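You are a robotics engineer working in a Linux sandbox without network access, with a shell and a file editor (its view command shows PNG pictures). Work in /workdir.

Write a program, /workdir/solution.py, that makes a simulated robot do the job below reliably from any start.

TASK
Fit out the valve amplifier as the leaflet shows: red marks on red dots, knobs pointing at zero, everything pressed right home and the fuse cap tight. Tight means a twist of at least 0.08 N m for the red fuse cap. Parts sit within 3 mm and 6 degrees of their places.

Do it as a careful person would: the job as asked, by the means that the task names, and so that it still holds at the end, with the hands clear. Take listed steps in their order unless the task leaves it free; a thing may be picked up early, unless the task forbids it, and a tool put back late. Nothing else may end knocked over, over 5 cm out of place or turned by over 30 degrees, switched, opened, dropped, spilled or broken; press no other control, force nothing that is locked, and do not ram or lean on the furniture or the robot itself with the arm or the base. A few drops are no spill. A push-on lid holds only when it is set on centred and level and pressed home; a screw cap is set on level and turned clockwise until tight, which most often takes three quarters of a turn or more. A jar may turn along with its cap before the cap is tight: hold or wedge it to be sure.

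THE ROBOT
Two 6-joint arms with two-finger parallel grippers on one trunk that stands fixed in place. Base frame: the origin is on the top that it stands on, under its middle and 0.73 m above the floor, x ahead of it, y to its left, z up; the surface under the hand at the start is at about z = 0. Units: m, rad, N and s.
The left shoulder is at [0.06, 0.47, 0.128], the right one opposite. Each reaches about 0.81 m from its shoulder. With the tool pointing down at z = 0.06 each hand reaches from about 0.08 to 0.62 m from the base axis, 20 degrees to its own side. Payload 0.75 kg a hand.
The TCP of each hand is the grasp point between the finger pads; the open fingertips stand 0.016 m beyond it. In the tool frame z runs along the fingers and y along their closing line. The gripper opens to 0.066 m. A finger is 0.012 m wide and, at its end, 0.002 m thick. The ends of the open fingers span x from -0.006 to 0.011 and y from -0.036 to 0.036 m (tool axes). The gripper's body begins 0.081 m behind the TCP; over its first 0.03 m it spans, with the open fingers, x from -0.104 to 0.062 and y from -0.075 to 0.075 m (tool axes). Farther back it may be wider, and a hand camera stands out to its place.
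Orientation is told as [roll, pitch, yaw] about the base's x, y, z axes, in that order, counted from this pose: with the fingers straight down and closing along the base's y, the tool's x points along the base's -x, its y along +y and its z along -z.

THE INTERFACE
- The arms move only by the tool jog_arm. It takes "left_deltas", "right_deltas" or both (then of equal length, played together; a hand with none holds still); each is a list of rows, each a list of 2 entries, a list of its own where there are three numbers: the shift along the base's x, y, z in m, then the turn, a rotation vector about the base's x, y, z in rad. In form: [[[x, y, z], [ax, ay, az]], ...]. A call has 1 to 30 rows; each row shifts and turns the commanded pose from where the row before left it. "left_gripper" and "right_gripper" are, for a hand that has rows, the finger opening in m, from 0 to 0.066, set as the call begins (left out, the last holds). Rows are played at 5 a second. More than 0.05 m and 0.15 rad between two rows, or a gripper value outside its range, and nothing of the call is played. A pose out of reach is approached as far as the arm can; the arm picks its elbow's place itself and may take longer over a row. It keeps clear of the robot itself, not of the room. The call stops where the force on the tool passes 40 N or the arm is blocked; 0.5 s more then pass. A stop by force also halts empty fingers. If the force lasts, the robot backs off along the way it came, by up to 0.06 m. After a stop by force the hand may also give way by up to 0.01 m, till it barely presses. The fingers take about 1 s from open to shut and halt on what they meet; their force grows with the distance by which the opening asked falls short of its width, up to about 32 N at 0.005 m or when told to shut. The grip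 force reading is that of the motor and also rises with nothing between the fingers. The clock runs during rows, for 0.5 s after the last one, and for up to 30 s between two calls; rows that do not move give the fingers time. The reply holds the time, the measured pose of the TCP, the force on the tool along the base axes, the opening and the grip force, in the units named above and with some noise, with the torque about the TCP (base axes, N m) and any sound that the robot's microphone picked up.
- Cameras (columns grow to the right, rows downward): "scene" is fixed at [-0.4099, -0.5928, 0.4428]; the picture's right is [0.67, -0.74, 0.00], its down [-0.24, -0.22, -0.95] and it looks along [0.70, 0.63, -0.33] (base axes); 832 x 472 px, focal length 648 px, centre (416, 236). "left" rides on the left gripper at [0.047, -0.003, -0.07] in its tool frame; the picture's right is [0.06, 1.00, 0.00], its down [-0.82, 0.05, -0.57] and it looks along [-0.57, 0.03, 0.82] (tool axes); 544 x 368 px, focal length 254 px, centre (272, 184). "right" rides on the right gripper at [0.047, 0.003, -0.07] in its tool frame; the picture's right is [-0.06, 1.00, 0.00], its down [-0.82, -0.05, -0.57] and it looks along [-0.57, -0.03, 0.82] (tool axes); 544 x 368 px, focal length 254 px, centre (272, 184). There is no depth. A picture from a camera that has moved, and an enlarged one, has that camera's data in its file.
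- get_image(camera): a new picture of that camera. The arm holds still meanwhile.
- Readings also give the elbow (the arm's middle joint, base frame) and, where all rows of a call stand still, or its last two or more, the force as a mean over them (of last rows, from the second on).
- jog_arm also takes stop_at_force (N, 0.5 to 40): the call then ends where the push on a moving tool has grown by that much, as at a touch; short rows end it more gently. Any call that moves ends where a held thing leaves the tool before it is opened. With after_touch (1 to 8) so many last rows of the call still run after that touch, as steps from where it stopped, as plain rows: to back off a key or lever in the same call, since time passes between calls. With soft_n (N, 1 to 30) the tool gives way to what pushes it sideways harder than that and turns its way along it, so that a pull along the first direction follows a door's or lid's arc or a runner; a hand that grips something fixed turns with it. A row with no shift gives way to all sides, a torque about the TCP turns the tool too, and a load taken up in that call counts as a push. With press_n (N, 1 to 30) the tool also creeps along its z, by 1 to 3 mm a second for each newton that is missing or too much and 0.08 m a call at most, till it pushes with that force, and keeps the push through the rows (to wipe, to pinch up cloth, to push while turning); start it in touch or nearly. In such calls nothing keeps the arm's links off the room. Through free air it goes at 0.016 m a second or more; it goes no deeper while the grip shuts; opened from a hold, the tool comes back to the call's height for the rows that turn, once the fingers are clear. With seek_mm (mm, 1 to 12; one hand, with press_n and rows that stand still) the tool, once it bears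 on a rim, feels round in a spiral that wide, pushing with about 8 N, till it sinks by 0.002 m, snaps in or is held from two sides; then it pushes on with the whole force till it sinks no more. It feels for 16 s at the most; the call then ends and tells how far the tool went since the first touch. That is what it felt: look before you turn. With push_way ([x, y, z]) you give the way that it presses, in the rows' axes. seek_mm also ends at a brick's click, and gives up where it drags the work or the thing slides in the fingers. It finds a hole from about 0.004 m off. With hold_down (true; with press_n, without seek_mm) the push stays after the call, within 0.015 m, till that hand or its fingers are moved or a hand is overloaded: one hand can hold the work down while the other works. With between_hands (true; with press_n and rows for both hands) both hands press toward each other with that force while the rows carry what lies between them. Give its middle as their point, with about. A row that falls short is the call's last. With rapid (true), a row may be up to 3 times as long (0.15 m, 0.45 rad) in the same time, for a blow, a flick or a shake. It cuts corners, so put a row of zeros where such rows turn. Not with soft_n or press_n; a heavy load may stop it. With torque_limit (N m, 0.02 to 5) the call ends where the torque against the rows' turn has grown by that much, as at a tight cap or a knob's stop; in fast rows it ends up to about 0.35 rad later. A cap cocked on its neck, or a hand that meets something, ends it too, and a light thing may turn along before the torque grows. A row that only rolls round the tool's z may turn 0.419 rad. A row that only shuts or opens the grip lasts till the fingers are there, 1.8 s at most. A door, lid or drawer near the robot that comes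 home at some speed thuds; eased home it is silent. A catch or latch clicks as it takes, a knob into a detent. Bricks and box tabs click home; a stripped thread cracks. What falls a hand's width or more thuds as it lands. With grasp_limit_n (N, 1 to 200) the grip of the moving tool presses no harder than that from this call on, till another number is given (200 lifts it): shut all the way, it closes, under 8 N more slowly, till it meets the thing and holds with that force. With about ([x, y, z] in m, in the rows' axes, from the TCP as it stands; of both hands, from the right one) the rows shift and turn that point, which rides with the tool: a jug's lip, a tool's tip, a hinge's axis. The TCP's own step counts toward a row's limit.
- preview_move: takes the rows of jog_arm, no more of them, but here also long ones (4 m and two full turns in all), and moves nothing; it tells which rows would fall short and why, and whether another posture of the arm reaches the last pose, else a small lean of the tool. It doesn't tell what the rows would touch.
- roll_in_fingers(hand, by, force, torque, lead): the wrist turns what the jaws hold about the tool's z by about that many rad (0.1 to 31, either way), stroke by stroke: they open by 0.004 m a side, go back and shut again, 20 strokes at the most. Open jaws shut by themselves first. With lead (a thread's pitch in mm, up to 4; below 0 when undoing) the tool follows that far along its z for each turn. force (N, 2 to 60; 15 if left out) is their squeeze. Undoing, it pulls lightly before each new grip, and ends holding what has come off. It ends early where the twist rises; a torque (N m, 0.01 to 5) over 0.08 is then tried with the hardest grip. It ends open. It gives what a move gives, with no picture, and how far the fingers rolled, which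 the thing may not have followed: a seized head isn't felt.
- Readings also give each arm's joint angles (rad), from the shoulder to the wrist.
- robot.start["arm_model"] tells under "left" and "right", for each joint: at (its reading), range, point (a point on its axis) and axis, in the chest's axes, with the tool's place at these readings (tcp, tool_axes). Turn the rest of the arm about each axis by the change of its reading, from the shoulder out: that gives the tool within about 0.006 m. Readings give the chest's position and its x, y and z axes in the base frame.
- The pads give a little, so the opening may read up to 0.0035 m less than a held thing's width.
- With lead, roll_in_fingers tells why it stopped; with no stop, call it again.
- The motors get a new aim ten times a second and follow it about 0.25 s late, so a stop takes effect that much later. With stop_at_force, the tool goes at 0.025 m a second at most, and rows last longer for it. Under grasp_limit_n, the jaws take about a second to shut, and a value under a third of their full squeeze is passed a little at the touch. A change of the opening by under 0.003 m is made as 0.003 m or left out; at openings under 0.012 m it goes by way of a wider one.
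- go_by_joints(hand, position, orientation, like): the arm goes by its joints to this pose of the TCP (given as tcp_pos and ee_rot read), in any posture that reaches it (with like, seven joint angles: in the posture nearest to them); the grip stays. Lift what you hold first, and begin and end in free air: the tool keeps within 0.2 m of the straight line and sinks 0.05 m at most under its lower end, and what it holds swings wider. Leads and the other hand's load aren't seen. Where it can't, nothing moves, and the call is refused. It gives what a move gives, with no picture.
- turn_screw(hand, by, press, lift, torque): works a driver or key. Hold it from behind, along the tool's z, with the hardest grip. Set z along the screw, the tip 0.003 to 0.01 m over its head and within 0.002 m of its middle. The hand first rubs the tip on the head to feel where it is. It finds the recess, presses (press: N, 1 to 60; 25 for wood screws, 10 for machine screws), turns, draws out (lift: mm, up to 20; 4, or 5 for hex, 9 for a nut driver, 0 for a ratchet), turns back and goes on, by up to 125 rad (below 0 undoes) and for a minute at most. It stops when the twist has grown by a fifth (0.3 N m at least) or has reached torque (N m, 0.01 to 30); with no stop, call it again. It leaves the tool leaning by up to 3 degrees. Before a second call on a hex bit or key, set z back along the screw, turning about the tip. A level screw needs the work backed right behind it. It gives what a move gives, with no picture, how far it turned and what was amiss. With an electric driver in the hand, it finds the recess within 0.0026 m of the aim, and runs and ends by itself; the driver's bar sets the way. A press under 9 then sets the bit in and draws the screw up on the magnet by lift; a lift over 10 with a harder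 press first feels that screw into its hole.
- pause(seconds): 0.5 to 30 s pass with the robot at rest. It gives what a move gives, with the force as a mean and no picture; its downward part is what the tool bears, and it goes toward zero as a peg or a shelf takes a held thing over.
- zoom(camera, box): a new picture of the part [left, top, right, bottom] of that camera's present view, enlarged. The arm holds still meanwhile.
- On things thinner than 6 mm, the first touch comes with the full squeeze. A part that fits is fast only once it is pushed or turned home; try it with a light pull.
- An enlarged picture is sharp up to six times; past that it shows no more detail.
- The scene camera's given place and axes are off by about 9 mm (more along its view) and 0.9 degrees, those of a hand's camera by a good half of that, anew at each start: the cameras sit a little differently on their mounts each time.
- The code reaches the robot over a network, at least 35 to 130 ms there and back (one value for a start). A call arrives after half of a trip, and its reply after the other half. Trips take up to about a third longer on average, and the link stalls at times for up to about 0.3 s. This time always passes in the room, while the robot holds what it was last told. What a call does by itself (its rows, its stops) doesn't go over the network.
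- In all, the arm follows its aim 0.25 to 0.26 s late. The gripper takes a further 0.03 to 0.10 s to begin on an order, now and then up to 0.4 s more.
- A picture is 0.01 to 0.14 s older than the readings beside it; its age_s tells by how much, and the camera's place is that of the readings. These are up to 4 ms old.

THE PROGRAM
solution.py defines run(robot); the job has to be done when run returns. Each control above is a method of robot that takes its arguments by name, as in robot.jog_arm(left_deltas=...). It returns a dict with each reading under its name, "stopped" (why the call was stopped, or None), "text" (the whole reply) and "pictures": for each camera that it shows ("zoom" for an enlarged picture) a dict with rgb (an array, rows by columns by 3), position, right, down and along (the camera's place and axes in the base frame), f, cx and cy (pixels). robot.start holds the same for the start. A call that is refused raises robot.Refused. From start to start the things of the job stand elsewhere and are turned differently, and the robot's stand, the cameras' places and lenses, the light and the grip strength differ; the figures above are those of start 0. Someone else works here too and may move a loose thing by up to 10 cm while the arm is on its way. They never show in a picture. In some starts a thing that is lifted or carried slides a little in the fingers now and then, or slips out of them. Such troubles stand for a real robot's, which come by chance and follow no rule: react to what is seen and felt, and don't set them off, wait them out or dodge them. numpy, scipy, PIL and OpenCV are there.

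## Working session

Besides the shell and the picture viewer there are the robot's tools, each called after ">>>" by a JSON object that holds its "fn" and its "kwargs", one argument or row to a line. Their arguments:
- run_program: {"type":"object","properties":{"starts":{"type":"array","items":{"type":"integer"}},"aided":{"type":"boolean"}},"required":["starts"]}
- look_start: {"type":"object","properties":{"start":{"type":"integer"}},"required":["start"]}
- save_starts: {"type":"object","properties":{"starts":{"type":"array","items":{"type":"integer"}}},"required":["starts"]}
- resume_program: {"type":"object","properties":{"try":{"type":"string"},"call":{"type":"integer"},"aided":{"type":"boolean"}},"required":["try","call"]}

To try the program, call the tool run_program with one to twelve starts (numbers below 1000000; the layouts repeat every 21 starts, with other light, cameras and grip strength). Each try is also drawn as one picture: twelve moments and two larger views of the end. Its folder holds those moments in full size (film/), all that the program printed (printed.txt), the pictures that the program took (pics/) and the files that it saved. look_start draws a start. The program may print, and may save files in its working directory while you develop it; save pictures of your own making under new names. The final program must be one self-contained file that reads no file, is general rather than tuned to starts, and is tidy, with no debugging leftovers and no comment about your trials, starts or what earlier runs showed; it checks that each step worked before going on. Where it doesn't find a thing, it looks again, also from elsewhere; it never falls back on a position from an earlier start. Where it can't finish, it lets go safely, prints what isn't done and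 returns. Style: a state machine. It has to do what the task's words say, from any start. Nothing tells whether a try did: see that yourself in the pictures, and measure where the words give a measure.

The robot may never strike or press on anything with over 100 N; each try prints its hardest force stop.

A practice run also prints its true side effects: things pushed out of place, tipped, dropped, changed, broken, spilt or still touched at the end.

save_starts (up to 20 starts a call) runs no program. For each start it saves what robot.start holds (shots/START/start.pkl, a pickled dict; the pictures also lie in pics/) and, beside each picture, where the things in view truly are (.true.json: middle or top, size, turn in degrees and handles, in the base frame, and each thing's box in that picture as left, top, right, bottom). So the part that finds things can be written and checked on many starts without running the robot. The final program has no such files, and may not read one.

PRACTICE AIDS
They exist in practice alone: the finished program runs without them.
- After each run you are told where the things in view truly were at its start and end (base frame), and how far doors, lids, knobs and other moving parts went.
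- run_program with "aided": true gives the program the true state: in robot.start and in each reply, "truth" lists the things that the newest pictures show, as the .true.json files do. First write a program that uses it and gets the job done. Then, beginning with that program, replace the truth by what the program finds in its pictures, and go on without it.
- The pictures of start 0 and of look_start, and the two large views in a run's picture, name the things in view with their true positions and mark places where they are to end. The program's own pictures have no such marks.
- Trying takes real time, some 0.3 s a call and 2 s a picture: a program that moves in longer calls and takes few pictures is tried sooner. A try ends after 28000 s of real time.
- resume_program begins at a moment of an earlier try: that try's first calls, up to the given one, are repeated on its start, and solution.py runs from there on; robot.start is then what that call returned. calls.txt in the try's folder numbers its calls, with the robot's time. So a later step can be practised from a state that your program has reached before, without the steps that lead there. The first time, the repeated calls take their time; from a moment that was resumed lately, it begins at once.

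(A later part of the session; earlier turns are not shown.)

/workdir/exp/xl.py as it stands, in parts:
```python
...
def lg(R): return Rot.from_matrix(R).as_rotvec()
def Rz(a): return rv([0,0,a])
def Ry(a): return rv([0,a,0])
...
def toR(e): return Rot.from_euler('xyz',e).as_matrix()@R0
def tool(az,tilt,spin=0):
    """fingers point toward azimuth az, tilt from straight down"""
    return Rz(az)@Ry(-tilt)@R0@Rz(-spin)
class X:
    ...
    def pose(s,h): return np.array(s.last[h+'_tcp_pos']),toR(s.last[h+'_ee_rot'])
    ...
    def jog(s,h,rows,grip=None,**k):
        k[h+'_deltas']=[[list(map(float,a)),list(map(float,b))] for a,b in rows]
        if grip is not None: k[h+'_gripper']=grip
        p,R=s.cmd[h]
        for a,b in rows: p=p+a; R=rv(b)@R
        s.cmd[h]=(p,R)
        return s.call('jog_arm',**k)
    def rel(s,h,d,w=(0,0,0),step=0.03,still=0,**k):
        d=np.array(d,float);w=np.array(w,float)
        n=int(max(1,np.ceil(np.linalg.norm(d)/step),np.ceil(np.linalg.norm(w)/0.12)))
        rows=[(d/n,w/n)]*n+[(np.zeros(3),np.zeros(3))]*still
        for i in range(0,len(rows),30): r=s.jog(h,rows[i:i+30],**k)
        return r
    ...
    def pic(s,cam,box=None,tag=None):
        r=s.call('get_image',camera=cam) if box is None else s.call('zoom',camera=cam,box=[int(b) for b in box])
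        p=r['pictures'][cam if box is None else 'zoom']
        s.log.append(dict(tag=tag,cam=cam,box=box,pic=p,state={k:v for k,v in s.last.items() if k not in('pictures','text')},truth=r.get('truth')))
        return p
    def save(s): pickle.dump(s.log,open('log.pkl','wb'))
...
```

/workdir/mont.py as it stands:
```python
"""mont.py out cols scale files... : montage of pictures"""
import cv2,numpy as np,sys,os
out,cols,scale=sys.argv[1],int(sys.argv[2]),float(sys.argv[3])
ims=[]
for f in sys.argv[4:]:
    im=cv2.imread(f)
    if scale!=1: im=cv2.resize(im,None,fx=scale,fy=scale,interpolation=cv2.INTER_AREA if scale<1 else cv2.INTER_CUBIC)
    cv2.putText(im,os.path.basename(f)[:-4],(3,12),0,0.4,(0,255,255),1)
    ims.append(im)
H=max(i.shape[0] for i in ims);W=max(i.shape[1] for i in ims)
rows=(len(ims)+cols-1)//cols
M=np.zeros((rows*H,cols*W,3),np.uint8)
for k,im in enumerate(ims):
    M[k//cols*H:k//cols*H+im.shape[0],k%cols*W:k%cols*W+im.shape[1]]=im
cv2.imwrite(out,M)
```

>>> {"fn": "run_program", "kwargs": {
  "starts": [5]
}}

```text
start 5: the program ran to its end; ended at 73 s after 78 calls; force stops 0; side effects: none; picture: runs/005_start5/film.png
truly, at the start (base frame, m): amplifier chassis middle [0.387, 0.084, 0.048], turned -85.0 degrees; small valve middle [0.379, 0.384, 0.05], turned -68.0 degrees; small valve middle [0.381, 0.318, 0.05], turned -118.0 degrees; large valve middle [0.447, 0.32, 0.059], turned -103.0 degrees; blue can capacitor middle [0.188, 0.268, 0.017], turned 68.0 degrees; red fuse cap middle [0.361, -0.117, 0.011], turned -141.0 degrees; large cream knob middle [0.093, 0.044, 0.01], turned -88.0 degrees; small cream knob middle [0.194, 0.127, 0.01], turned -23.0 degrees; valve guard middle [0.498, -0.187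, 0.032], turned -179.0 degrees; orange dotted key middle [0.415, -0.456, 0.009], turned -91.0 degrees; blue dotted key middle [0.415, -0.51, 0.009], turned -89.0 degrees; purple dotted key middle [0.415, -0.402, 0.009], turned -90.0 degrees; black key middle [0.27, -0.45, 0.015], turned -92.0 degrees; black key middle [0.27, -0.505, 0.015], turned -86.0 degrees; green dotted key middle [0.415, -0.348, 0.009], turned -89.0 degrees; black key middle [0.27, -0.395, 0.015], turned -89.0 degrees
truly, at the end (base frame, m): amplifier chassis middle [0.387, 0.084, 0.048], turned -85.0 degrees; small valve middle [0.379, 0.384, 0.05], turned -68.0 degrees; small valve middle [0.381, 0.318, 0.05], turned -118.0 degrees; large valve middle [0.447, 0.32, 0.059], turned -103.0 degrees; blue can capacitor middle [0.188, 0.268, 0.017], turned 68.0 degrees; red fuse cap middle [0.361, -0.117, 0.011], turned -141.0 degrees; large cream knob middle [0.093, 0.044, 0.01], turned -88.0 degrees; small cream knob middle [0.194, 0.127, 0.01], turned -23.0 degrees; valve guard middle [0.498, -0.187, 0.032], turned -179.0 degrees; orange dotted key middle [0.415, -0.456, 0.009], turned -91.0 degrees; blue dotted key middle [0.415, -0.51, 0.009], turned -89.0 degrees; purple dotted key middle [0.415, -0.402, 0.009], turned -90.0 degrees; black key middle [0.27, -0.45, 0.015], turned -92.0 degrees; green dotted key middle [0.415, -0.348, 0.009], turned -89.0 degrees; black key middle [0.27, -0.505, 0.015], turned -86.0 degrees; black key middle [0.27, -0.395, 0.015], turned -89.0 degrees
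e
rot[-0.01, 0, 0] t 47.7 real 30.5 err mm [ 0.  -1.8 -2.9] deg [1.03 0.12 0.22] F [1.9, -4.5, 1.9] None
rot[0, 0.01, 0] t 48.5 real 30.9 err mm [-0.1 -1.8 -3. ] deg [ 0.75 -0.06  0.16] F [1.3, -4.1, 1.1] None
rot[0, 0.01, 0] t 49.4 real 31.4 err mm [-0.4 -2.  -3. ] deg [ 0.58 -0.29  0.22] F [1.8, -4.3, 1.7] None
rot[0, 0.01, 0] t 50.2 real 31.9 err mm [-1.4 -1.2 -2.8] deg [ 0.63 -0.34  0.1 ] F [0.5, -1.7, 0.9] None
rot[0, -0.01, 0] t 51.0 real 32.5 err mm [-0.5 -1.2 -3.5] deg [0.58 0.06 0.1 ] F [1.8, -4.0, 2.2] None
rot[0, -0.01, 0] t 51.9 real 33.2 err mm [ 0.7 -0.5 -3.7] deg [0.63 0.34 0.11] F [2.0, -3.1, 0.9] None
rot[0, -0.01, 0] t 52.9 real 33.6 err mm [ 3.  -0.1 -4.4] deg [0.63 0.   0.23] F [4.0, -3.2, 1.6] None
rot[0, -0.01, 0] t 53.7 real 34.1 err mm [ 2.7 -0.2 -4. ] deg [0.57 0.46 0.23] F [2.9, -3.9, 1.6] None
rot[0, 0, 0.01] t 54.5 real 34.5 err mm [ 2.4 -0.4 -4.2] deg [ 0.74  0.18 -0.28] F [1.8, -2.1, -0.4] None
rot[0, 0, 0.01] t 55.3 real 35.0 err mm [ 3.  -0.6 -4.6] deg [ 0.69  0.01 -0.34] F [3.7, -5.1, 2.3] None
rot[0, 0, 0.01] t 56.1 real 35.7 err mm [ 2.6 -0.7 -4.6] deg [0.63 0.08 0.12] F [3.2, -4.9, 2.2] None
rot[0, 0, -0.01] t 57.1 real 36.2 err mm [ 2.1 -0.6 -4.5] deg [ 0.75 -0.1   0.46] F [2.9, -4.7, 1.3] None
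rot[0, 0, -0.01] t 57.9 real 36.8 err mm [ 1.3 -0.6 -4.6] deg [0.63 0.12 0.35] F [2.3, -2.4, 1.3] None
rot[0, 0, -0.01] t 58.8 real 37.4 err mm [ 2.1  0.  -4.7] deg [ 0.86 -0.11  0.41] F [2.2, -4.0, 1.0] None
rot[0, 0, -0.01] t 59.6 real 37.9 err mm [ 1.3 -0.7 -4.7] deg [0.69 0.05 0.18] F [2.6, -2.9, -0.2] None
long t 66.3 real 40.9 err mm [ 1.2 -0.5 -4.4] deg [0.57 0.05 0.12] F [1.4, -2.9, -1.0] None
pic t 66.3 real 41.5 err mm [ 1.2 -0.5 -4.4] deg [0.57 0.05 0.12] F [1.4, -2.9, -1.0] None
zoom t 66.3 real 41.9 err mm [ 1.2 -0.5 -4.4] deg [0.57 0.05 0.12] F [1.4, -2.9, -1.0] None
3.02 times; it has an f, cx and cy of its own dict_keys(['stopped', 'text', '3.02 times; it has an f, cx and cy of its own', 'pictures'])
72  t 68.3 p [0.2565, 0.17, 0.2257] e [0.012, 0.004, -0.01] F [1.7, -1.4, 0.3] M [0.05, -0.03, -0.01] o 0.0401 0.1 stop None
74  t 70.2 p [0.2562, 0.1698, 0.2258] e [0.011, 0.005, -0.01] F [1.1, -1.6, 0.7] M [0.08, -0.02, -0.02] o 0.0201 0.1 stop None
76  t 72.4 p [0.256, 0.1697, 0.2258] e [0.009, 0.007, -0.01] F [1.5, -3.9, 0.8] M [0.07, 0.01, 0.0] o 0.0 22.2 stop None
taken dict_keys(['stopped', 'text', 'taken', 'pictures'])
scene t 72.4 real 47.0 err mm [ 0.9  0.  -4. ] deg [0.57 0.17 0.12] F [1.5, -3.9, 0.8] None
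```

```bash
cd /workdir; d=$(ls -d runs/* | tail -1); echo $d; cat $d/printed.txt; ls $d/pics
```

```text
runs/005_start5
zero t 0.8 real 0.4 err mm [0.1 0.2 0. ] deg [ 0.11 -0.   -0.  ] F [1.1, -0.9, 1.0] None
zero t 1.6 real 0.7 err mm [0.1 0.3 0. ] deg [ 0.11 -0.   -0.  ] F [0.4, -0.3, 0.9] None
zero t 2.4 real 1.4 err mm [0.1 0.3 0. ] deg [ 0.11 -0.   -0.  ] F [0.2, 0.0, -0.8] None
big t 4.2 real 2.4 err mm [ 0.8  2.6 -2.4] deg [ 0.57 -0.4  -0.06] F [-2.1, 4.2, -1.9] None
zero t 5.0 real 2.8 err mm [ 0.9  2.2 -2.2] deg [ 0.57 -0.4  -0.01] F [-2.7, 3.5, -2.5] None
zero t 5.8 real 3.6 err mm [ 0.9  2.1 -2.1] deg [ 0.57 -0.4  -0.01] F [-2.6, 3.9, -3.0] None
zero t 6.7 real 4.2 err mm [ 0.9  2.  -2. ] deg [ 0.57 -0.52 -0.01] F [-2.1, 4.6, -2.6] None
pause t 10.2 real 6.2 err mm [ 0.9  1.7 -1.8] deg [ 0.51 -0.46 -0.06] F [-2.0, 3.3, -2.0] None
[0, 0, -0.03] t 11.1 real 6.9 err mm [1.9 0.2 0.1] deg [ 0.4  -0.46 -0.  ] F [1.1, -0.7, 2.2] None
[0, 0, 0.01] t 11.9 real 7.5 err mm [ 0.5  2.1 -6.3] deg [ 1.03 -0.23 -0.01] F [-1.2, 2.8, -3.2] None
[0, 0, 0.002] t 12.7 real 8.0 err mm [ 0.2  1.6 -5.7] deg [ 0.86 -0.12 -0.01] F [-0.5, 2.3, -3.2] None
[0, 0, 0.002] t 13.5 real 8.5 err mm [ 0.2  1.9 -4.9] deg [ 0.86 -0.12 -0.01] F [-1.3, 1.8, -2.6] None
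[0, 0, -0.002] t 14.3 real 9.0 err mm [ 0.7  1.2 -2.6] deg [ 0.69 -0.23 -0.01] F [0.3, -0.4, 0.7] None
[0, 0, -0.002] t 15.1 real 9.4 err mm [ 1.3  0.1 -0.7] deg [ 0.4 -0.4 -0. ] F [1.0, -0.8, 1.4] None
[0, 0, -0.002] t 15.9 real 10.1 err mm [1.3 0.  0.2] deg [ 0.4 -0.4 -0. ] F [1.5, -1.6, 3.1] None
[0, 0, -0.002] t 16.8 real 10.8 err mm [ 1.3  0.3 -0.7] deg [ 0.4 -0.4 -0. ] F [0.7, -1.9, 1.4] None
[0, 0, -0.002] t 17.6 real 11.4 err mm [ 1.2  0.2 -0.7] deg [ 0.4 -0.4 -0. ] F [2.2, -3.2, 2.3] None
[0.001, 0, 0] t 18.4 real 11.8 err mm [ 0.1  0.3 -0.8] deg [ 0.51 -0.4  -0.01] F [1.6, -3.1, 1.8] None
[0.001, 0, 0] t 19.3 real 12.1 err mm [-0.9  0.3 -0.9] deg [ 0.52 -0.29 -0.01] F [-0.5, 0.5, 0.0] None
[0.001, 0, 0] t 20.1 real 12.5 err mm [-1.9  0.2 -0.8] deg [ 0.51 -0.29 -0.06] F [-1.8, 1.9, -1.0] None
[0.001, 0, 0] t 20.9 real 13.0 err mm [-2.   0.5 -0.5] deg [ 0.4  -0.29 -0.06] F [-2.3, 2.6, -1.6] None
[0.001, 0, 0] t 21.7 real 13.5 err mm [-2.8  0.6 -0.5] deg [ 0.4  -0.29 -0.06] F [-2.6, 3.5, -1.5] None
[-0.001, 0, 0] t 22.5 real 14.3 err mm [-1.8  0.5 -0.4] deg [ 0.4  -0.29 -0.06] F [-2.6, 2.2, -1.2] None
[-0.001, 0, 0] t 23.4 real 14.9 err mm [-0.7  0.5 -0.4] deg [ 0.4  -0.29 -0.06] F [-2.1, 0.4, -1.0] None
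[-0.001, 0, 0] t 24.2 real 15.4 err mm [ 0.3  0.5 -0.4] deg [ 0.4  -0.29 -0.06] F [-0.6, 1.2, 0.1] None
[-0.001, 0, 0] t 25.1 real 15.9 err mm [ 1.3  0.6 -0.4] deg [ 0.4  -0.29 -0.06] F [-0.5, 0.6, -0.2] None
[-0.001, 0, 0] t 25.9 real 16.4 err mm [ 2.3  0.6 -0.5] deg [ 0.4  -0.29 -0.06] F [0.3, -0.6, 0.8] None
[-0.001, 0, 0] t 26.7 real 17.0 err mm [ 3.2  0.6 -0.5] deg [ 0.4  -0.29 -0.  ] F [2.6, -1.2, 1.8] None
[-0.001, 0, 0] t 27.5 real 17.5 err mm [ 3.2  0.7 -1.7] deg [ 0.57 -0.23 -0.01] F [2.3, -3.1, 2.9] None
[-0.001, 0, 0] t 28.3 real 18.2 err mm [ 3.1  0.6 -1.9] deg [ 0.57 -0.23 -0.01] F [2.7, -3.6, 2.4] None
[0.01, 0, 0] t 29.1 real 18.8 err mm [-2.1  2.2 -1.7] deg [ 0.57 -0.23 -0.01] F [-2.5, 3.2, -3.3] None
[-0.01, 0, 0] t 29.9 real 19.3 err mm [ 3.4  0.5 -3.2] deg [ 0.74 -0.12 -0.01] F [3.5, -4.3, 2.3] None
[0, 0.001, 0] t 30.7 real 19.8 err mm [ 2.9  0.2 -4.3] deg [ 0.92 -0.   -0.01] F [3.7, -4.1, 2.4] None
[0, 0.001, 0] t 31.6 real 20.6 err mm [ 2.2  0.  -4.3] deg [ 0.92 -0.   -0.01] F [3.1, -3.4, 2.9] None
[0, 0.001, 0] t 32.4 real 21.0 err mm [ 2.  -0.7 -4.2] deg [ 0.92 -0.   -0.01] F [3.6, -5.6, 1.5] None
[0, 0.001, 0] t 33.1 real 21.5 err mm [ 2.  -1.4 -4.1] deg [ 0.92 -0.   -0.01] F [3.9, -4.6, 2.0] None
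[0, 0.001, 0] t 34.0 real 22.2 err mm [ 0.9 -1.1 -3.7] deg [ 0.92 -0.   -0.01] F [2.8, -5.0, 1.3] None
[0, -0.001, 0] t 34.8 real 22.7 err mm [ 0.8 -0.1 -3.7] deg [ 0.92 -0.   -0.01] F [1.4, -3.3, 0.3] None
[0, -0.001, 0] t 35.6 real 23.1 err mm [ 0.8  0.9 -3.7] deg [ 0.92 -0.   -0.01] F [2.0, -1.6, -0.9] None
[0, -0.001, 0] t 36.4 real 23.5 err mm [ 0.8  1.9 -3.6] deg [ 0.8  -0.   -0.01] F [0.6, 1.9, -1.8] None
[0, -0.001, 0] t 37.2 real 24.0 err mm [ 0.7  2.8 -3.5] deg [ 0.8  -0.12 -0.01] F [-0.8, 2.4, -2.6] None
[0, -0.001, 0] t 38.0 real 24.4 err mm [ 0.8  2.9 -2.7] deg [ 0.69 -0.12 -0.01] F [-0.2, 3.0, -1.4] None
[0, -0.001, 0] t 38.8 real 24.8 err mm [ 0.6  3.4 -2.2] deg [ 0.57 -0.23 -0.01] F [-1.0, 3.5, -2.3] None
[0, -0.001, 0] t 39.6 real 25.5 err mm [ 0.3  3.4 -1.7] deg [ 0.46 -0.29  0.11] F [-1.9, 4.3, -1.9] None
[0, -0.001, 0] t 40.4 real 25.9 err mm [ 0.3  4.2 -1.7] deg [ 0.46 -0.29  0.05] F [-2.1, 4.0, -2.3] None
[0, 0.01, 0] t 41.2 real 26.3 err mm [-0.9 -2.6 -4.2] deg [ 0.8  -0.   -0.07] F [1.8, -5.2, 1.7] None
[0, -0.01, 0] t 42.0 real 26.7 err mm [ 1.5  4.2 -1.5] deg [ 0.46 -0.29  0.11] F [-1.3, 4.4, -1.8] None
rot[0.01, 0, 0] t 42.9 real 27.5 err mm [ 0.7  2.9 -1.1] deg [ 0.34 -0.12  0.1 ] F [-2.1, 4.4, -3.0] None
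rot[0.01, 0, 0] t 43.7 real 28.1 err mm [ 0.9  2.7 -2.1] deg [0.17 0.11 0.21] F [-1.6, 4.5, -2.9] None
rot[0.01, 0, 0] t 44.5 real 28.4 err mm [ 0.9  2.8 -1.8] deg [ 0.17 -0.23  0.32] F [-1.2, 5.1, -2.7] None
rot[-0.01, 0, 0] t 45.3 real 29.0 err mm [ 0.8  2.6 -1.7] deg [ 0.74 -0.23  0.32] F [-2.8, 4.1, -1.2] None
rot[-0.01, 0, 0] t 46.1 real 29.5 err mm [ 1.1  1.7 -1.5] deg [ 1.03 -0.29  0.32] F [0.4, -0.2, 0.1] None
rot[-0.01, 0, 0] t 46.9 real 30.0 err mm [ 0.2 -1.8 -1.9] deg [ 0.57 -0.    0.16] F [2.9, -3.1, 2.3] None
rot[-0.01, 0, 0] t 47.7 real 30.5 err mm [ 0.  -1.8 -2.9] deg [1.03 0.12 0.22] F [1.9, -4.5, 1.9] None
rot[0, 0.01, 0] t 48.5 real 30.9 err mm [-0.1 -1.8 -3. ] deg [ 0.75 -0.06  0.16] F [1.3, -4.1, 1.1] None
rot[0, 0.01, 0] t 49.4 real 31.4 err mm [-0.4 -2.  -3. ] deg [ 0.58 -0.29  0.22] F [1.8, -4.3, 1.7] None
rot[0, 0.01, 0] t 50.2 real 31.9 err mm [-1.4 -1.2 -2.8] deg [ 0.63 -0.34  0.1 ] F [0.5, -1.7, 0.9] None
rot[0, -0.01, 0] t 51.0 real 32.5 err mm [-0.5 -1.2 -3.5] deg [0.58 0.06 0.1 ] F [1.8, -4.0, 2.2] None
rot[0, -0.01, 0] t 51.9 real 33.2 err mm [ 0.7 -0.5 -3.7] deg [0.63 0.34 0.11] F [2.0, -3.1, 0.9] None
rot[0, -0.01, 0] t 52.9 real 33.6 err mm [ 3.  -0.1 -4.4] deg [0.63 0.   0.23] F [4.0, -3.2, 1.6] None
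rot[0, -0.01, 0] t 53.7 real 34.1 err mm [ 2.7 -0.2 -4. ] deg [0.57 0.46 0.23] F [2.9, -3.9, 1.6] None
rot[0, 0, 0.01] t 54.5 real 34.5 err mm [ 2.4 -0.4 -4.2] deg [ 0.74  0.18 -0.28] F [1.8, -2.1, -0.4] None
rot[0, 0, 0.01] t 55.3 real 35.0 err mm [ 3.  -0.6 -4.6] deg [ 0.69  0.01 -0.34] F [3.7, -5.1, 2.3] None
rot[0, 0, 0.01] t 56.1 real 35.7 err mm [ 2.6 -0.7 -4.6] deg [0.63 0.08 0.12] F [3.2, -4.9, 2.2] None
rot[0, 0, -0.01] t 57.1 real 36.2 err mm [ 2.1 -0.6 -4.5] deg [ 0.75 -0.1   0.46] F [2.9, -4.7, 1.3] None
rot[0, 0, -0.01] t 57.9 real 36.8 err mm [ 1.3 -0.6 -4.6] deg [0.63 0.12 0.35] F [2.3, -2.4, 1.3] None
rot[0, 0, -0.01] t 58.8 real 37.4 err mm [ 2.1  0.  -4.7] deg [ 0.86 -0.11  0.41] F [2.2, -4.0, 1.0] None
rot[0, 0, -0.01] t 59.6 real 37.9 err mm [ 1.3 -0.7 -4.7] deg [0.69 0.05 0.18] F [2.6, -2.9, -0.2] None
long t 66.3 real 40.9 err mm [ 1.2 -0.5 -4.4] deg [0.57 0.05 0.12] F [1.4, -2.9, -1.0] None
pic t 66.3 real 41.5 err mm [ 1.2 -0.5 -4.4] deg [0.57 0.05 0.12] F [1.4, -2.9, -1.0] None
zoom t 66.3 real 41.9 err mm [ 1.2 -0.5 -4.4] deg [0.57 0.05 0.12] F [1.4, -2.9, -1.0] None
3.02 times; it has an f, cx and cy of its own dict_keys(['stopped', 'text', '3.02 times; it has an f, cx and cy of its own', 'pictures'])
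72  t 68.3 p [0.2565, 0.17, 0.2257] e [0.012, 0.004, -0.01] F [1.7, -1.4, 0.3] M [0.05, -0.03, -0.01] o 0.0401 0.1 stop None
74  t 70.2 p [0.2562, 0.1698, 0.2258] e [0.011, 0.005, -0.01] F [1.1, -1.6, 0.7] M [0.08, -0.02, -0.02] o 0.0201 0.1 stop None
76  t 72.4 p [0.256, 0.1697, 0.2258] e [0.009, 0.007, -0.01] F [1.5, -3.9, 0.8] M [0.07, 0.01, 0.0] o 0.0 22.2 stop None
taken dict_keys(['stopped', 'text', 'taken', 'pictures'])
scene t 72.4 real 47.0 err mm [ 0.9  0.  -4. ] deg [0.57 0.17 0.12] F [1.5, -3.9, 0.8] None
000_left.json
000_left.png
000_right.json
000_right.png
000_scene.json
000_scene.png
081_left.json
081_left.png
082_zoom.json
082_zoom.png
084_left.json
084_left.png
086_left.json
086_left.png
089_left.json
089_left.png
090_scene.json
090_scene.png
```

```bash
cd /workdir; d=$(ls -d runs/* | tail -1); python3 mont.py v/a.png 3 1 $d/pics/08[1-9]*.png
```

```text
(no output)
```

View /workdir/v/a.png

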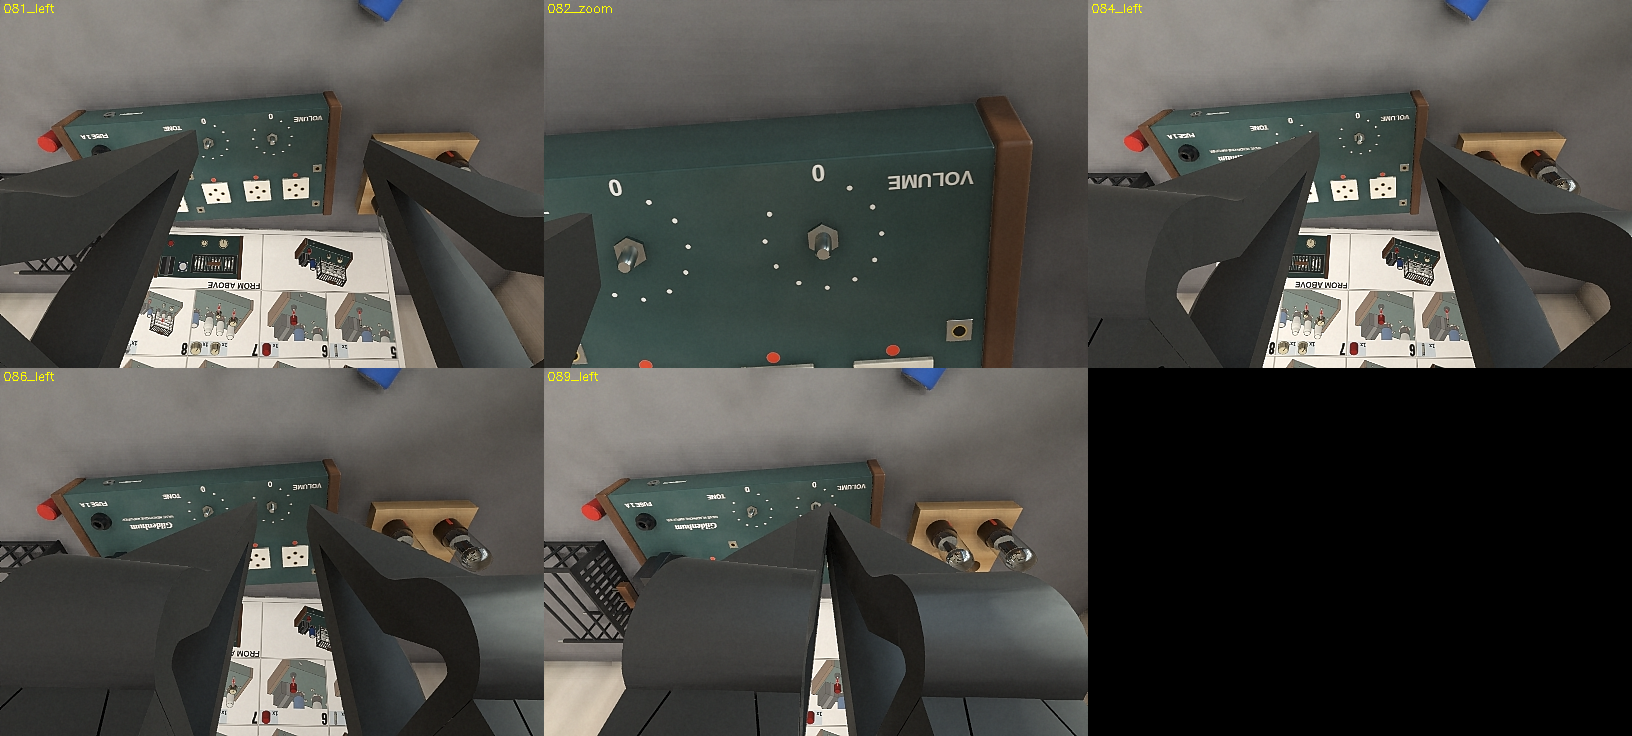

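```bash
cd /workdir; cat >> exp/xl.py <<'E'

SIGN={'left':-1,'right':1}
SH={'left':np.array([0.06,0.47,0.128]),'right':np.array([0.06,-0.47,0.128])}
UP=np.array([0.0596,0,0.3]); FORE=0.3; HAND=0.1998
LO=np.array([-3.05,-1.81,0.04,-3.05,-1.83,-3.05]); HI=np.array([3.05,1.22,3.10,3.05,2.19,3.05])
def fk(h,u):
    A=Rz(u[0]); e=SH[h]+A@Ry(u[1])@UP; B=A@Ry(u[1]+u[2]); w=e+B[:,2]*FORE
    R=B@Rz(u[3])@Ry(u[4])@Rz(u[5]); return w+R[:,2]*HAND,R
def wrap(a): return (a+np.pi)%(2*np.pi)-np.pi
def ik(h,p,R,near=None):
    w=p-R[:,2]*HAND-SH[h]; a=np.arctan2(w[1],w[0]); r=np.hypot(w[0],w[1]); L=np.linalg.norm(UP); d=np.hypot(r,w[2])
    c=(d*d-L*L-FORE**2)/(2*L*FORE)
    if abs(c)>1: return None
    b=np.arccos(c); o=np.arctan2(UP[0],UP[2])
    q1=np.arctan2(r,w[2])-np.arctan2(FORE*np.sin(b),L+FORE*np.cos(b))-o; q3=b+o
    M=(Rz(a)@Ry(q1+q3)).T@R
    sols=[]
    for s in(1,-1):
        q5=s*np.arccos(np.clip(M[2,2],-1,1))
        sols.append(np.array([a,q1,q3,np.arctan2(s*M[1,2],s*M[0,2]),q5,np.arctan2(s*M[2,1],-s*M[2,0])]))
    if near is None: return sols[0]
    return min(sols,key=lambda u:np.abs(u-near).sum())
def ok(u,m=0.05): return u is not None and np.all(u>LO+m) and np.all(u<HI-m)
def ureading(h,st):
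    q=st[h+'_joint angles']; s=SIGN[h]
    u=np.array([s*q[0],q[1],q[3],s*q[4],q[5],s*q[6]])
    return u
def uof(h,st):
    u0=ureading(h,st); u=ik(h,np.array(st[h+'_tcp_pos']),toR(st[h+'_ee_rot']),u0)
    return u0 if u is None or np.abs(u-u0).max()>0.02 else u
def gou(x,h,u,speed=1.0,**k):
    u0=ik(h,*x.cmd[h],uof(h,x.last))
    n=1
    while True:
        P=[fk(h,u0+(u-u0)*t) for t in np.linspace(0,1,n+1)]; P[0]=x.cmd[h]
        rows=[(b[0]-a[0],lg(b[1]@a[1].T)) for a,b in zip(P,P[1:])]
        if max(np.linalg.norm(r[0]) for r in rows)<0.045*speed and max(np.linalg.norm(r[1]) for r in rows)<0.14*speed: break
        n+=1
    for i in range(0,len(rows),30): r=x.jog(h,rows[i:i+30],**k)
    return r
def cam_in_tool(h,st):
    p=st['pictures'][h]; Rc=np.array([p['right'],p['down'],p['along']]).T
    R=toR(st[h+'_ee_rot']); U,_,V=np.linalg.svd(R.T@Rc)
    return R.T@(p['position']-np.array(st[h+'_tcp_pos'])),U@V
import builtins
_f=None
def P(*a):
    global _f
    if _f is None: _f=open('log.txt','w')
    builtins.print(*a,file=_f,flush=True)
print=P
E
cat > /tmp/a.py <<'E'
import sys; sys.path.insert(0,'/workdir/exp')
from xl import *
from builtins import print
np.set_printoptions(precision=4,suppress=True,linewidth=200)
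for s in range(0,40,3):
    st=pickle.load(open(f'shots/{s}/start.pkl','rb'))
    for h in('left','right'):
        m=st['arm_model'][h]; q=m['at']; sg=SIGN[h]
        u=np.array([sg*q[0],q[1],q[3],sg*q[4],q[5],sg*q[6]])
        p,R=fk(h,u); c,Rc=cam_in_tool(h,st)
        print(s,h[0],m['point'][1],(p-st[h+'_tcp_pos'])*1000,uof(h,st)-u,c,Rc[:,2],Rc[0,0].round(3),st['pictures'][h]['f'],st['pictures'][h]['rgb'].shape[:2], st['pictures']['scene']['f'] if h=='left' else st['chest position'])
E
python3 /tmp/a.py
```

```text
0 l [0.06, 0.47, 0.0] [-0.1232 -0.0387 -0.0603] [-0.0004 -0.0002  0.      0.0012 -0.0006 -0.0008] [ 0.0468 -0.0026 -0.0706] [-0.5725  0.0343  0.8192] 0.058 254.0 (368, 544) 648.4
0 r [0.06, -0.47, 0.0] [-0.0391  0.0427 -0.0382] [ 0.0006 -0.0005  0.0008 -0.0019 -0.0006  0.0007] [ 0.0479  0.0021 -0.0706] [-0.5725 -0.0338  0.8192] -0.062 254.0 (368, 544) [-0.0, -0.0001, 0.1281]
3 l [0.06, 0.47, 0.0] [-0.0457 -0.0517 -0.1862] [ 0.0002 -0.0003 -0.0002 -0.      0.     -0.0014] [ 0.0472 -0.0022 -0.0705] [-0.5742  0.0337  0.818 ] 0.058 254.0 (368, 544) 458.1
3 r [0.06, -0.47, 0.0] [ 0.054  -0.1607 -0.0687] [ 0.0003  0.0003 -0.0007 -0.0002 -0.     -0.0003] [ 0.0467  0.0022 -0.0703] [-0.5742 -0.0358  0.8179] -0.062 254.0 (368, 544) [-0.0001, 0.0001, 0.1278]
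6 l [0.06, 0.47, 0.0] [-0.0547 -0.1199 -0.2106] [ 0.0005 -0.0009  0.0004 -0.0002 -0.0006 -0.0002] [ 0.0471 -0.0026 -0.0705] [-0.5751  0.0363  0.8173] 0.062 254.0 (368, 544) 648.4
6 r [0.06, -0.47, 0.0] [-0.1029  0.0025  0.08  ] [ 0.0001 -0.001   0.002  -0.0008 -0.0018  0.0009] [ 0.0479  0.0021 -0.0705] [-0.575  -0.0337  0.8174] -0.058 254.0 (368, 544) [-0.0001, 0.0001, 0.128]
9 l [0.06, 0.47, 0.0] [ 0.1829  0.0219 -0.1779] [-0.001  -0.0009  0.0006  0.0011 -0.0006 -0.0016] [ 0.0464 -0.003  -0.0706] [-0.5728  0.0357  0.8189] 0.062 254.0 (368, 544) 648.4
9 r [0.06, -0.47, 0.0] [ 0.1135 -0.1243 -0.063 ] [ 0.0006 -0.0008  0.001  -0.0006 -0.0013  0.0013] [ 0.0486  0.0022 -0.0703] [-0.5732 -0.0332  0.8187] -0.058 254.0 (368, 544) [0.0002, 0.0001, 0.1282]
12 l [0.06, 0.47, 0.0] [ 0.0732 -0.0844 -0.106 ] [-0.0009 -0.0009  0.0007  0.0017 -0.0006 -0.0014] [ 0.0468 -0.0033 -0.0708] [-0.5736  0.035   0.8184] 0.061 254.0 (368, 544) 514.3
12 r [0.06, -0.47, 0.0] [-0.1199  0.0609 -0.3528] [ 0.0001  0.0006 -0.0022 -0.0009  0.0017  0.0013] [ 0.0493  0.0035 -0.0695] [-0.5746 -0.0325  0.8178] -0.058 254.0 (368, 544) [-0.0, 0.0001, 0.128]
15 l [0.06, 0.47, 0.0] [-0.1946 -0.1703 -0.2057] [-0.0003 -0.0005 -0.0001  0.0018 -0.0002 -0.0005] [ 0.0472 -0.0034 -0.0709] [-0.5715  0.0346  0.8199] 0.059 254.0 (368, 544) 648.4
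15 r [0.06, -0.47, 0.0] [ 0.0191  0.0736 -0.0526] [-0.0001 -0.0016  0.0025  0.0003 -0.002   0.0015] [ 0.0479  0.0039 -0.0704] [-0.5727 -0.0343  0.819 ] -0.06 254.0 (368, 544) [-0.0001, -0.0, 0.1277]
18 l [0.06, 0.47, 0.0] [-0.0502 -0.007  -0.0561] [-0.0004 -0.0003  0.0001  0.001  -0.0004 -0.0011] [ 0.0473 -0.003  -0.0707] [-0.5753  0.0349  0.8172] 0.061 254.0 (368, 544) 578.2
18 r [0.06, -0.47, 0.0] [-0.1671  0.0932 -0.1317] [-0.0001 -0.0039  0.0069 -0.0008 -0.005   0.0004] [ 0.0478  0.0037 -0.0706] [-0.5744 -0.0344  0.8179] -0.059 254.0 (368, 544) [0.0001, -0.0001, 0.128]
21 l [0.06, 0.47, 0.0] [ 0.0076 -0.337  -0.0689] [ 0.0004 -0.0014  0.0016  0.0006 -0.0014  0.0005] [ 0.0474 -0.0037 -0.0709] [-0.5733  0.0348  0.8186] 0.061 254.0 (368, 544) 547.0
21 r [0.06, -0.47, 0.0] [-0.0876  0.0124 -0.1988] [ 0.0004 -0.001   0.0011 -0.0015 -0.0011  0.0003] [ 0.0476  0.0039 -0.0706] [-0.5732 -0.0348  0.8187] -0.059 254.0 (368, 544) [-0.0001, 0.0002, 0.128]
24 l [0.06, 0.47, 0.0] [-0.0885 -0.0901  0.0934] [-0.0002  0.0003 -0.0001  0.001   0.0004 -0.001 ] [ 0.047  -0.0024 -0.0709] [-0.5748  0.0333  0.8176] 0.06 254.0 (368, 544) 470.8
24 r [0.06, -0.47, 0.0] [-0.1534  0.0653 -0.0936] [ 0.0001 -0.0002 -0.     -0.0011 -0.0003  0.0004] [ 0.0476  0.0022 -0.0705] [-0.5744 -0.0345  0.8179] -0.06 254.0 (368, 544) [0.0001, -0.0001, 0.128]
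27 l [0.06, 0.47, 0.0] [ 0.1525 -0.1207  0.0152] [ 0.0001 -0.0012  0.0014 -0.0002 -0.001  -0.0019] [ 0.0472 -0.0021 -0.0709] [-0.5746  0.0337  0.8178] 0.059 254.0 (368, 544) 648.4
27 r [0.06, -0.47, 0.0] [-0.1105  0.0592  0.1319] [ 0.0002 -0.0011  0.0023 -0.0013 -0.002  -0.    ] [ 0.0465  0.0023 -0.0707] [-0.5739 -0.0355  0.8182] -0.06 254.0 (368, 544) [-0.0, -0.0002, 0.1281]
30 l [0.06, 0.47, 0.0] [-0.1164  0.0113  0.0657] [-0.0004  0.0008 -0.0008  0.0013  0.0008  0.0003] [ 0.0474 -0.0033 -0.071 ] [-0.5746  0.0328  0.8178] 0.06 254.0 (368, 544) 648.4
30 r [0.06, -0.47, 0.0] [-0.0057  0.074  -0.0085] [ 0.0002 -0.0012  0.0023 -0.0009 -0.0012 -0.0003] [ 0.0478  0.0037 -0.0708] [-0.5743 -0.0355  0.8179] -0.061 254.0 (368, 544) [-0.0002, 0.0, 0.128]
33 l [0.06, 0.47, 0.0] [-0.0787 -0.081   0.0806] [ 0.0003 -0.0008  0.0013  0.     -0.0017 -0.0002] [ 0.0477 -0.0032 -0.0711] [-0.574   0.0347  0.8181] 0.061 254.0 (368, 544) 648.4
33 r [0.06, -0.47, 0.0] [-0.1708 -0.0195 -0.2218] [ 0.0002  0.0006 -0.0017 -0.0012  0.0009  0.0001] [ 0.0472  0.0039 -0.0705] [-0.574  -0.0347  0.8181] -0.06 254.0 (368, 544) [0.0002, -0.0, 0.1281]
36 l [0.06, 0.47, 0.0] [ 0.0348 -0.2871 -0.0257] [-0.0002 -0.0022  0.0028  0.0011 -0.0023 -0.0009] [ 0.0476 -0.0032 -0.0709] [-0.5727  0.0362  0.8189] 0.06 254.0 (368, 544) 648.4
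36 r [0.06, -0.47, 0.0] [-0.0084 -0.1182 -0.0269] [ 0.0002  0.     -0.0001 -0.0002 -0.0004  0.0006] [ 0.0466  0.0034 -0.0707] [-0.574  -0.0338  0.8181] -0.059 254.0 (368, 544) [0.0002, -0.0002, 0.1278]
39 l [0.06, 0.47, 0.0] [ 0.2443 -0.2463 -0.0491] [ 0.0005 -0.0017  0.0017  0.0001 -0.0011  0.0001] [ 0.0469 -0.0035 -0.0706] [-0.5753  0.0348  0.8172] 0.061 254.0 (368, 544) 648.4
39 r [0.06, -0.47, 0.0] [ 0.2512 -0.1439  0.102 ] [ 0.001  -0.0024  0.0046 -0.0012 -0.0038  0.0021] [ 0.0473  0.0037 -0.0707] [-0.5749 -0.0351  0.8175] -0.058 254.0 (368, 544) [-0.0001, -0.0001, 0.1282]
```

```bash
cd /workdir; cat >> exp/xl.py <<'E'
def proj(p,P):
    d=np.asarray(P)-p['position']; z=d@p['along']
    return np.stack([p['cx']+p['f']*(d@p['right'])/z,p['cy']+p['f']*(d@p['down'])/z],-1)
def campose(x,h,p,R):
    c,Rc=x.mount[h]; M=R@Rc
    return dict(position=p+R@c,right=M[:,0],down=M[:,1],along=M[:,2],f=254.,cx=272.,cy=184.)
PARK={'left':np.array([-0.15,-0.6,1.9,0,1.7,0]),'right':np.array([0.15,-0.6,1.9,0,1.7,0])}
E
cat > solution.py <<'E'
import sys; sys.path.insert(0,'/workdir/exp')
from xl import *
def run(robot):
    x=X(robot); x.mount={h:cam_in_tool(h,robot.start) for h in SIGN}
    ch=[t for t in robot.start['truth'] if t['name']=='amplifier chassis'][0]
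    C=np.array(ch['centre']); C[2]=0.04; Rc=Rz(np.radians(ch['yaw']))
    K=np.array([C+Rc@[a*0.14,b*0.077,0] for a in(-1,1) for b in(-1,1)])
    rng=np.random.default_rng(1)
    for h in SIGN: gou(x,h,PARK[h])
    x.pic('scene',tag='scene')
    jl=[]
    for h in SIGN:
        us=[]
        while len(us)<26:
            p=np.array([rng.uniform(0.1,0.42),rng.uniform(-0.3,0.3),rng.uniform(0.17,0.36)])
            d=C+rng.normal(0,0.04,3)*[1,1,0]-p; z=d/np.linalg.norm(d)
            R=tool(np.arctan2(z[1],z[0]),np.arccos(-z[2]),rng.uniform(-1.6,1.6))
            R=R@Ry(rng.uniform(0.1,0.3))
            u=ik(h,p,R)
            if not ok(u,0.15) or abs(u[4])<0.35 or abs(u[3])>1.9 or abs(u[5])>2.6 or u[2]<0.45: continue
            w=p-R[:,2]*0.2
            if np.hypot(*w[:2])<0.22 or w[0]>0.45 or w[1]*SIGN[h]>0.2: continue
            c=proj(campose(x,h,p,R),K)
            if c[:,1].min()<-40 or np.abs(c[:,0]-272).max()>290 or c[:,1].mean()>115: continue
            us.append(u)
        cur=PARK[h]
        while us:
            k=int(np.argmin([np.abs((u-cur)*[3,3,3,1,1,.5]).sum() for u in us])); u=us.pop(k)
            if min(fk(h,cur+(u-cur)*t)[0][2] for t in np.linspace(0,1,20))<0.15: continue
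            cur=u
            gou(x,h,u); x.rel(h,[0,0,0])
            jl.append((h,ik(h,*x.cmd[h],u),{k:v for k,v in x.last.items() if k not in('pictures','text')}))
            print(h,np.round(u,2),np.round((uof(h,x.last)-u)*1000,1),x.last['stopped'])
            c=proj(campose(x,h,*x.pose(h)),K)
            box=[max(0,c[:,0].min()-15),max(0,c[:,1].min()-15),min(544,c[:,0].max()+15),min(368,c[:,1].max()+15)]
            x.pic(h,box,tag='cal')
        gou(x,h,PARK[h])
    x.save(); pickle.dump(jl,open('jl.pkl','wb'))
E
```

```text
(no output)
```

>>> {"fn": "run_program", "kwargs": {
  "starts": [5,6,14],
  "aided": true
}}

```text
start 5: the program ran to its end; ended at 158 s after 161 calls; force stops 0; side effects: none; picture: runs/006_start5/film.png
truly, at the start (base frame, m): amplifier chassis middle [0.387, 0.084, 0.048], turned -85.0 degrees; small valve middle [0.379, 0.384, 0.05], turned -68.0 degrees; small valve middle [0.381, 0.318, 0.05], turned -118.0 degrees; large valve middle [0.447, 0.32, 0.059], turned -103.0 degrees; blue can capacitor middle [0.188, 0.268, 0.017], turned 68.0 degrees; red fuse cap middle [0.361, -0.117, 0.011], turned -141.0 degrees; large cream knob middle [0.093, 0.044, 0.01], turned -88.0 degrees; small cream knob middle [0.194, 0.127, 0.01], turned -23.0 degrees; valve guard middle [0.498, -0.187, 0.032], turned -179.0 degrees; orange dotted key middle [0.415, -0.456, 0.009], turned -91.0 degrees; blue dotted key middle [0.415, -0.51, 0.009], turned -89.0 degrees; purple dotted key middle [0.415, -0.402, 0.009], turned -90.0 degrees; black key middle [0.27, -0.45, 0.015], turned -92.0 degrees; black key middle [0.27, -0.505, 0.015], turned -86.0 degrees; green dotted key middle [0.415, -0.348, 0.009],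 turned -89.0 degrees; black key middle [0.27, -0.395, 0.015], turned -89.0 degrees
truly, at the end (base frame, m): amplifier chassis middle [0.411, 0.098, 0.048], turned -75.0 degrees; small valve middle [0.379, 0.384, 0.05], turned -68.0 degrees; small valve middle [0.381, 0.318, 0.05], turned -118.0 degrees; large valve middle [0.447, 0.32, 0.059], turned -103.0 degrees; blue can capacitor middle [0.188, 0.268, 0.017], turned 68.0 degrees; red fuse cap middle [0.361, -0.117, 0.011], turned -141.0 degrees; large cream knob middle [0.093, 0.044, 0.01], turned -88.0 degrees; small cream knob middle [0.194, 0.127, 0.01], turned -23.0 degrees; valve guard middle [0.498, -0.187, 0.032], turned -179.0 degrees; green dotted key middle [0.415, -0.348, 0.009], turned -89.0 degrees; purple dotted key middle [0.415, -0.402, 0.009], turned -90.0 degrees; black key middle [0.27, -0.395, 0.015], turned -89.0 degrees; orange dotted key middle [0.415, -0.456, 0.009], turned -91.0 degrees; black key middle [0.27, -0.45, 0.015], turned -92.0 degrees; black key middle [0.27, -0.505, 0.015], turned -86.0 degrees; blue dotted key middle [0.415, -0.51, 0.009], turned -89.0 degrees

start 6: the program ran to its end; ended at 151 s after 161 calls; force stops 0; side effects: none; picture: runs/006_start6/film.png
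truly, at the start (base frame, m): amplifier chassis middle [0.422, 0.025, 0.048], turned -87.0 degrees; small valve middle [0.322, 0.303, 0.05], turned -70.0 degrees; small valve middle [0.255, 0.263, 0.015], turned 8.0 degrees; large valve middle [0.388, 0.237, 0.059], turned -105.0 degrees; blue can capacitor middle [0.47, 0.246, 0.017], turned 19.0 degrees; large cream knob middle [0.213, 0.178, 0.01], turned -98.0 degrees; small cream knob middle [0.21, 0.006, 0.01], turned 37.0 degrees; valve guard middle [0.455, -0.263, 0.032], turned 112.0 degrees; beech valve block middle [0.355, 0.27, 0.011], turned -90.0 degrees; beech fuse block middle [0.269, -0.108, 0.008], turned -61.0 degrees; leaflet middle [0.634, 0.02, 0.133], turned -90.0 degrees; green dotted key middle [0.415, -0.398, 0.009], turned -89.0 degrees
truly, at the end (base frame, m): amplifier chassis middle [0.422, 0.025, 0.048], turned -87.0 degrees; ceramic fuse middle [0.269, -0.108, 0.021], turned -61.0 degrees; small valve middle [0.322, 0.303, 0.05], turned -70.0 degrees; small valve middle [0.255, 0.263, 0.015], turned 8.0 degrees; large valve middle [0.388, 0.237, 0.059], turned -105.0 degrees; blue can capacitor middle [0.47, 0.246, 0.017], turned 19.0 degrees; red fuse cap middle [0.253, -0.215, 0.011], turned -113.0 degrees; large cream knob middle [0.213, 0.178, 0.01], turned -98.0 degrees; small cream knob middle [0.21, 0.006, 0.01], turned 37.0 degrees; valve guard middle [0.455, -0.263, 0.032], turned 112.0 degrees; black key middle [0.27, -0.555, 0.015], turned -86.0 degrees; black key middle [0.27, -0.5, 0.015], turned -92.0 degrees; black key middle [0.27, -0.445, 0.015], turned -89.0 degrees; blue dotted key middle [0.415, -0.56, 0.009], turned -89.0 degrees; orange dotted key middle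 [0.415, -0.506, 0.009], turned -91.0 degrees; piano case middle [0.367, -0.72, 0.021], turned -90.0 degrees

start 14: the program ran to its end; ended at 146 s after 161 calls; force stops 0; side effects: none; picture: runs/006_start14/film.png
truly, at the start (base frame, m): amplifier chassis middle [0.25, -0.015, 0.048], turned 0.0 degrees; small valve middle [0.111, 0.287, 0.015], turned -175.0 degrees; small valve middle [0.29, 0.246, 0.05], turned -110.0 degrees; large valve middle [0.406, 0.228, 0.018], turned 101.0 degrees; blue can capacitor middle [0.293, 0.134, 0.017], turned 136.0 degrees; red fuse cap middle [0.174, -0.249, 0.011], turned -36.0 degrees; large cream knob middle [0.068, 0.12, 0.01], turned 98.0 degrees; small cream knob middle [0.162, 0.105, 0.01], turned -70.0 degrees; valve guard middle [0.398, -0.275, 0.032], turned 127.0 degrees; beech valve block middle [0.317, 0.284, 0.011], turned -80.0 degrees; beech fuse block middle [0.25, -0.229, 0.008], turned -62.0 degrees; leaflet middle [0.563, 0.061, 0.133], turned -90.0 degrees; green dotted key middle [0.365, -0.398, 0.009], turned -89.0 degrees; purple dotted key middle [0.365, -0.452, 0.009], turned -90.0 degrees; black key middle [0.22, -0.445, 0.015], turned -89.0 degrees
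truly, at the end (base frame, m): amplifier chassis middle [0.25, -0.015, 0.048], turned 0.0 degrees; small valve middle [0.111, 0.287, 0.015], turned -175.0 degrees; small valve middle [0.29, 0.246, 0.05], turned -110.0 degrees; large valve middle [0.406, 0.228, 0.018], turned 101.0 degrees; blue can capacitor middle [0.293, 0.134, 0.017], turned 136.0 degrees; red fuse cap middle [0.174, -0.249, 0.011], turned -36.0 degrees; large cream knob middle [0.068, 0.12, 0.01], turned 98.0 degrees; small cream knob middle [0.162, 0.105, 0.01], turned -70.0 degrees; valve guard middle [0.398, -0.275, 0.032], turned 127.0 degrees; beech valve block middle [0.317, 0.284, 0.011], turned -80.0 degrees; blue dotted key middle [0.365, -0.56, 0.009], turned -89.0 degrees; black key middle [0.22, -0.555, 0.015], turned -86.0 degrees; orange dotted key middle [0.365, -0.506, 0.009], turned -91.0 degrees; black key middle [0.22, -0.5, 0.015], turned -92.0 degrees; purple dotted key middle [0.365, -0.452, 0.009], turned -90.0 degrees; black key middle [0.22, -0.445, 0.015], turned -89.0 degrees
```

```bash
cd /workdir; ls runs; d=$(ls -d runs/* | tail -1); cat $d/log.txt | sed -n '1,12p;30,40p';  python3 mont.py v/a.png 4 0.75 $(ls $d/pics/*zoom.png | awk 'NR%3==0' | head -16)
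```

```text
003_start2
004_start5
005_start5
006_start14
006_start5
006_start6
left [-0.34 -0.67  2.07 -0.66  1.23 -0.75] [  6.6   8.3 -22.8  13.7   9.4 -10.8] None
left [-0.34 -0.56  2.16 -0.63  1.12  0.82] [ 14.7  -3.6  -7.5 -20.9  21.8   5.9] None
left [-0.41 -0.44  2.4  -0.88  0.67  0.72] [  4.  -10.1  -5.2  -4.1  13.4  -0.7] None
left [-0.67 -0.43  2.35 -0.87  0.51 -0.19] [-10.9  -6.4  11.9  22.  -17.8 -30.3] None
left [-0.25 -0.7   2.44 -0.92  1.   -0.02] [-21.2  -3.1  -6.9   7.9 -13.5 -26.3] None
left [-0.08 -0.17  2.28 -1.12  1.17  1.15] [ -4.7  -8.4  14.9  -4.    6.2 -12.8] None
left [-0.14 -0.09  1.82 -0.77  1.36  0.48] [  0.4   0.6   7.6 -11.4  -6.6  -8.5] None
left [-0.4   0.    1.57 -0.55  1.45  0.4 ] [ 12.6   0.1   7.6 -10.2   6.6   4.5] None
left [-0.55 -0.12  1.39 -0.24  1.52  0.79] [ 16.7  26.3  -9.1 -22.1  21.5  -1.6] None
left [-0.81 -0.18  1.42 -0.2   1.48 -0.63] [  0.2  14.5 -11.6   0.8  -1.4  -0.5] None
left [-0.7  -0.17  1.71 -0.34  1.18 -0.05] [ -9.7   6.5  -4.4  -5.1  -1.3 -11.6] None
left [-0.57 -0.47  1.86 -0.09  1.12  1.07] [ 10.6  18.9 -24.3 -28.3  31.9  20. ] None
right [ 0.3  -0.27  1.61  0.61  1.54 -0.5 ] [-18.2   9.6 -21.3  29.9  29.9   2.6] None
right [ 0.37 -0.04  1.46  0.4   1.49 -1.48] [-13.4  30.5 -56.1  21.1  70.9  19.6] None
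right [ 0.99 -0.06  1.55 -0.02  1.19 -0.  ] [-21.4  19.7 -29.1  36.2  20.3 -34.7] None
right [ 0.85 -0.48  1.73 -0.06  1.25 -1.6 ] [-14.7  45.7 -71.   34.1  66.7 -24.7] None
right [ 0.61 -0.6   1.98  0.34  1.13 -0.54] [ -7.3  18.3 -35.9  27.7  31.5 -11.1] None
right [ 0.69 -0.61  2.21  0.18  0.79 -1.32] [-24.1  22.8 -54.7  44.9  71.3 -31.6] None
right [ 0.7  -0.89  2.05  0.29  1.25  0.25] [-39.1   5.7 -17.4  40.1  21.9 -31.5] None
right [ 1.06 -1.02  2.33  0.04  1.02  0.91] [ 15.5   4.9 -29.2 -13.5   3.1  19.8] None
right [ 1.62 -1.03  2.42 -0.56  1.    1.65] [-297.6   -5.   -70.5  320.   -27.6 -397. ] None
right [ 1.8  -0.43  2.11 -0.74  1.16  1.45] [-469.2 -605.   240.4  504.  -183.4 -194.2] None
right [ 1.78 -0.34  2.08 -0.87  1.24  2.29] [ -445.3  -695.6   267.9   624.1  -256.  -1024.2] None
```

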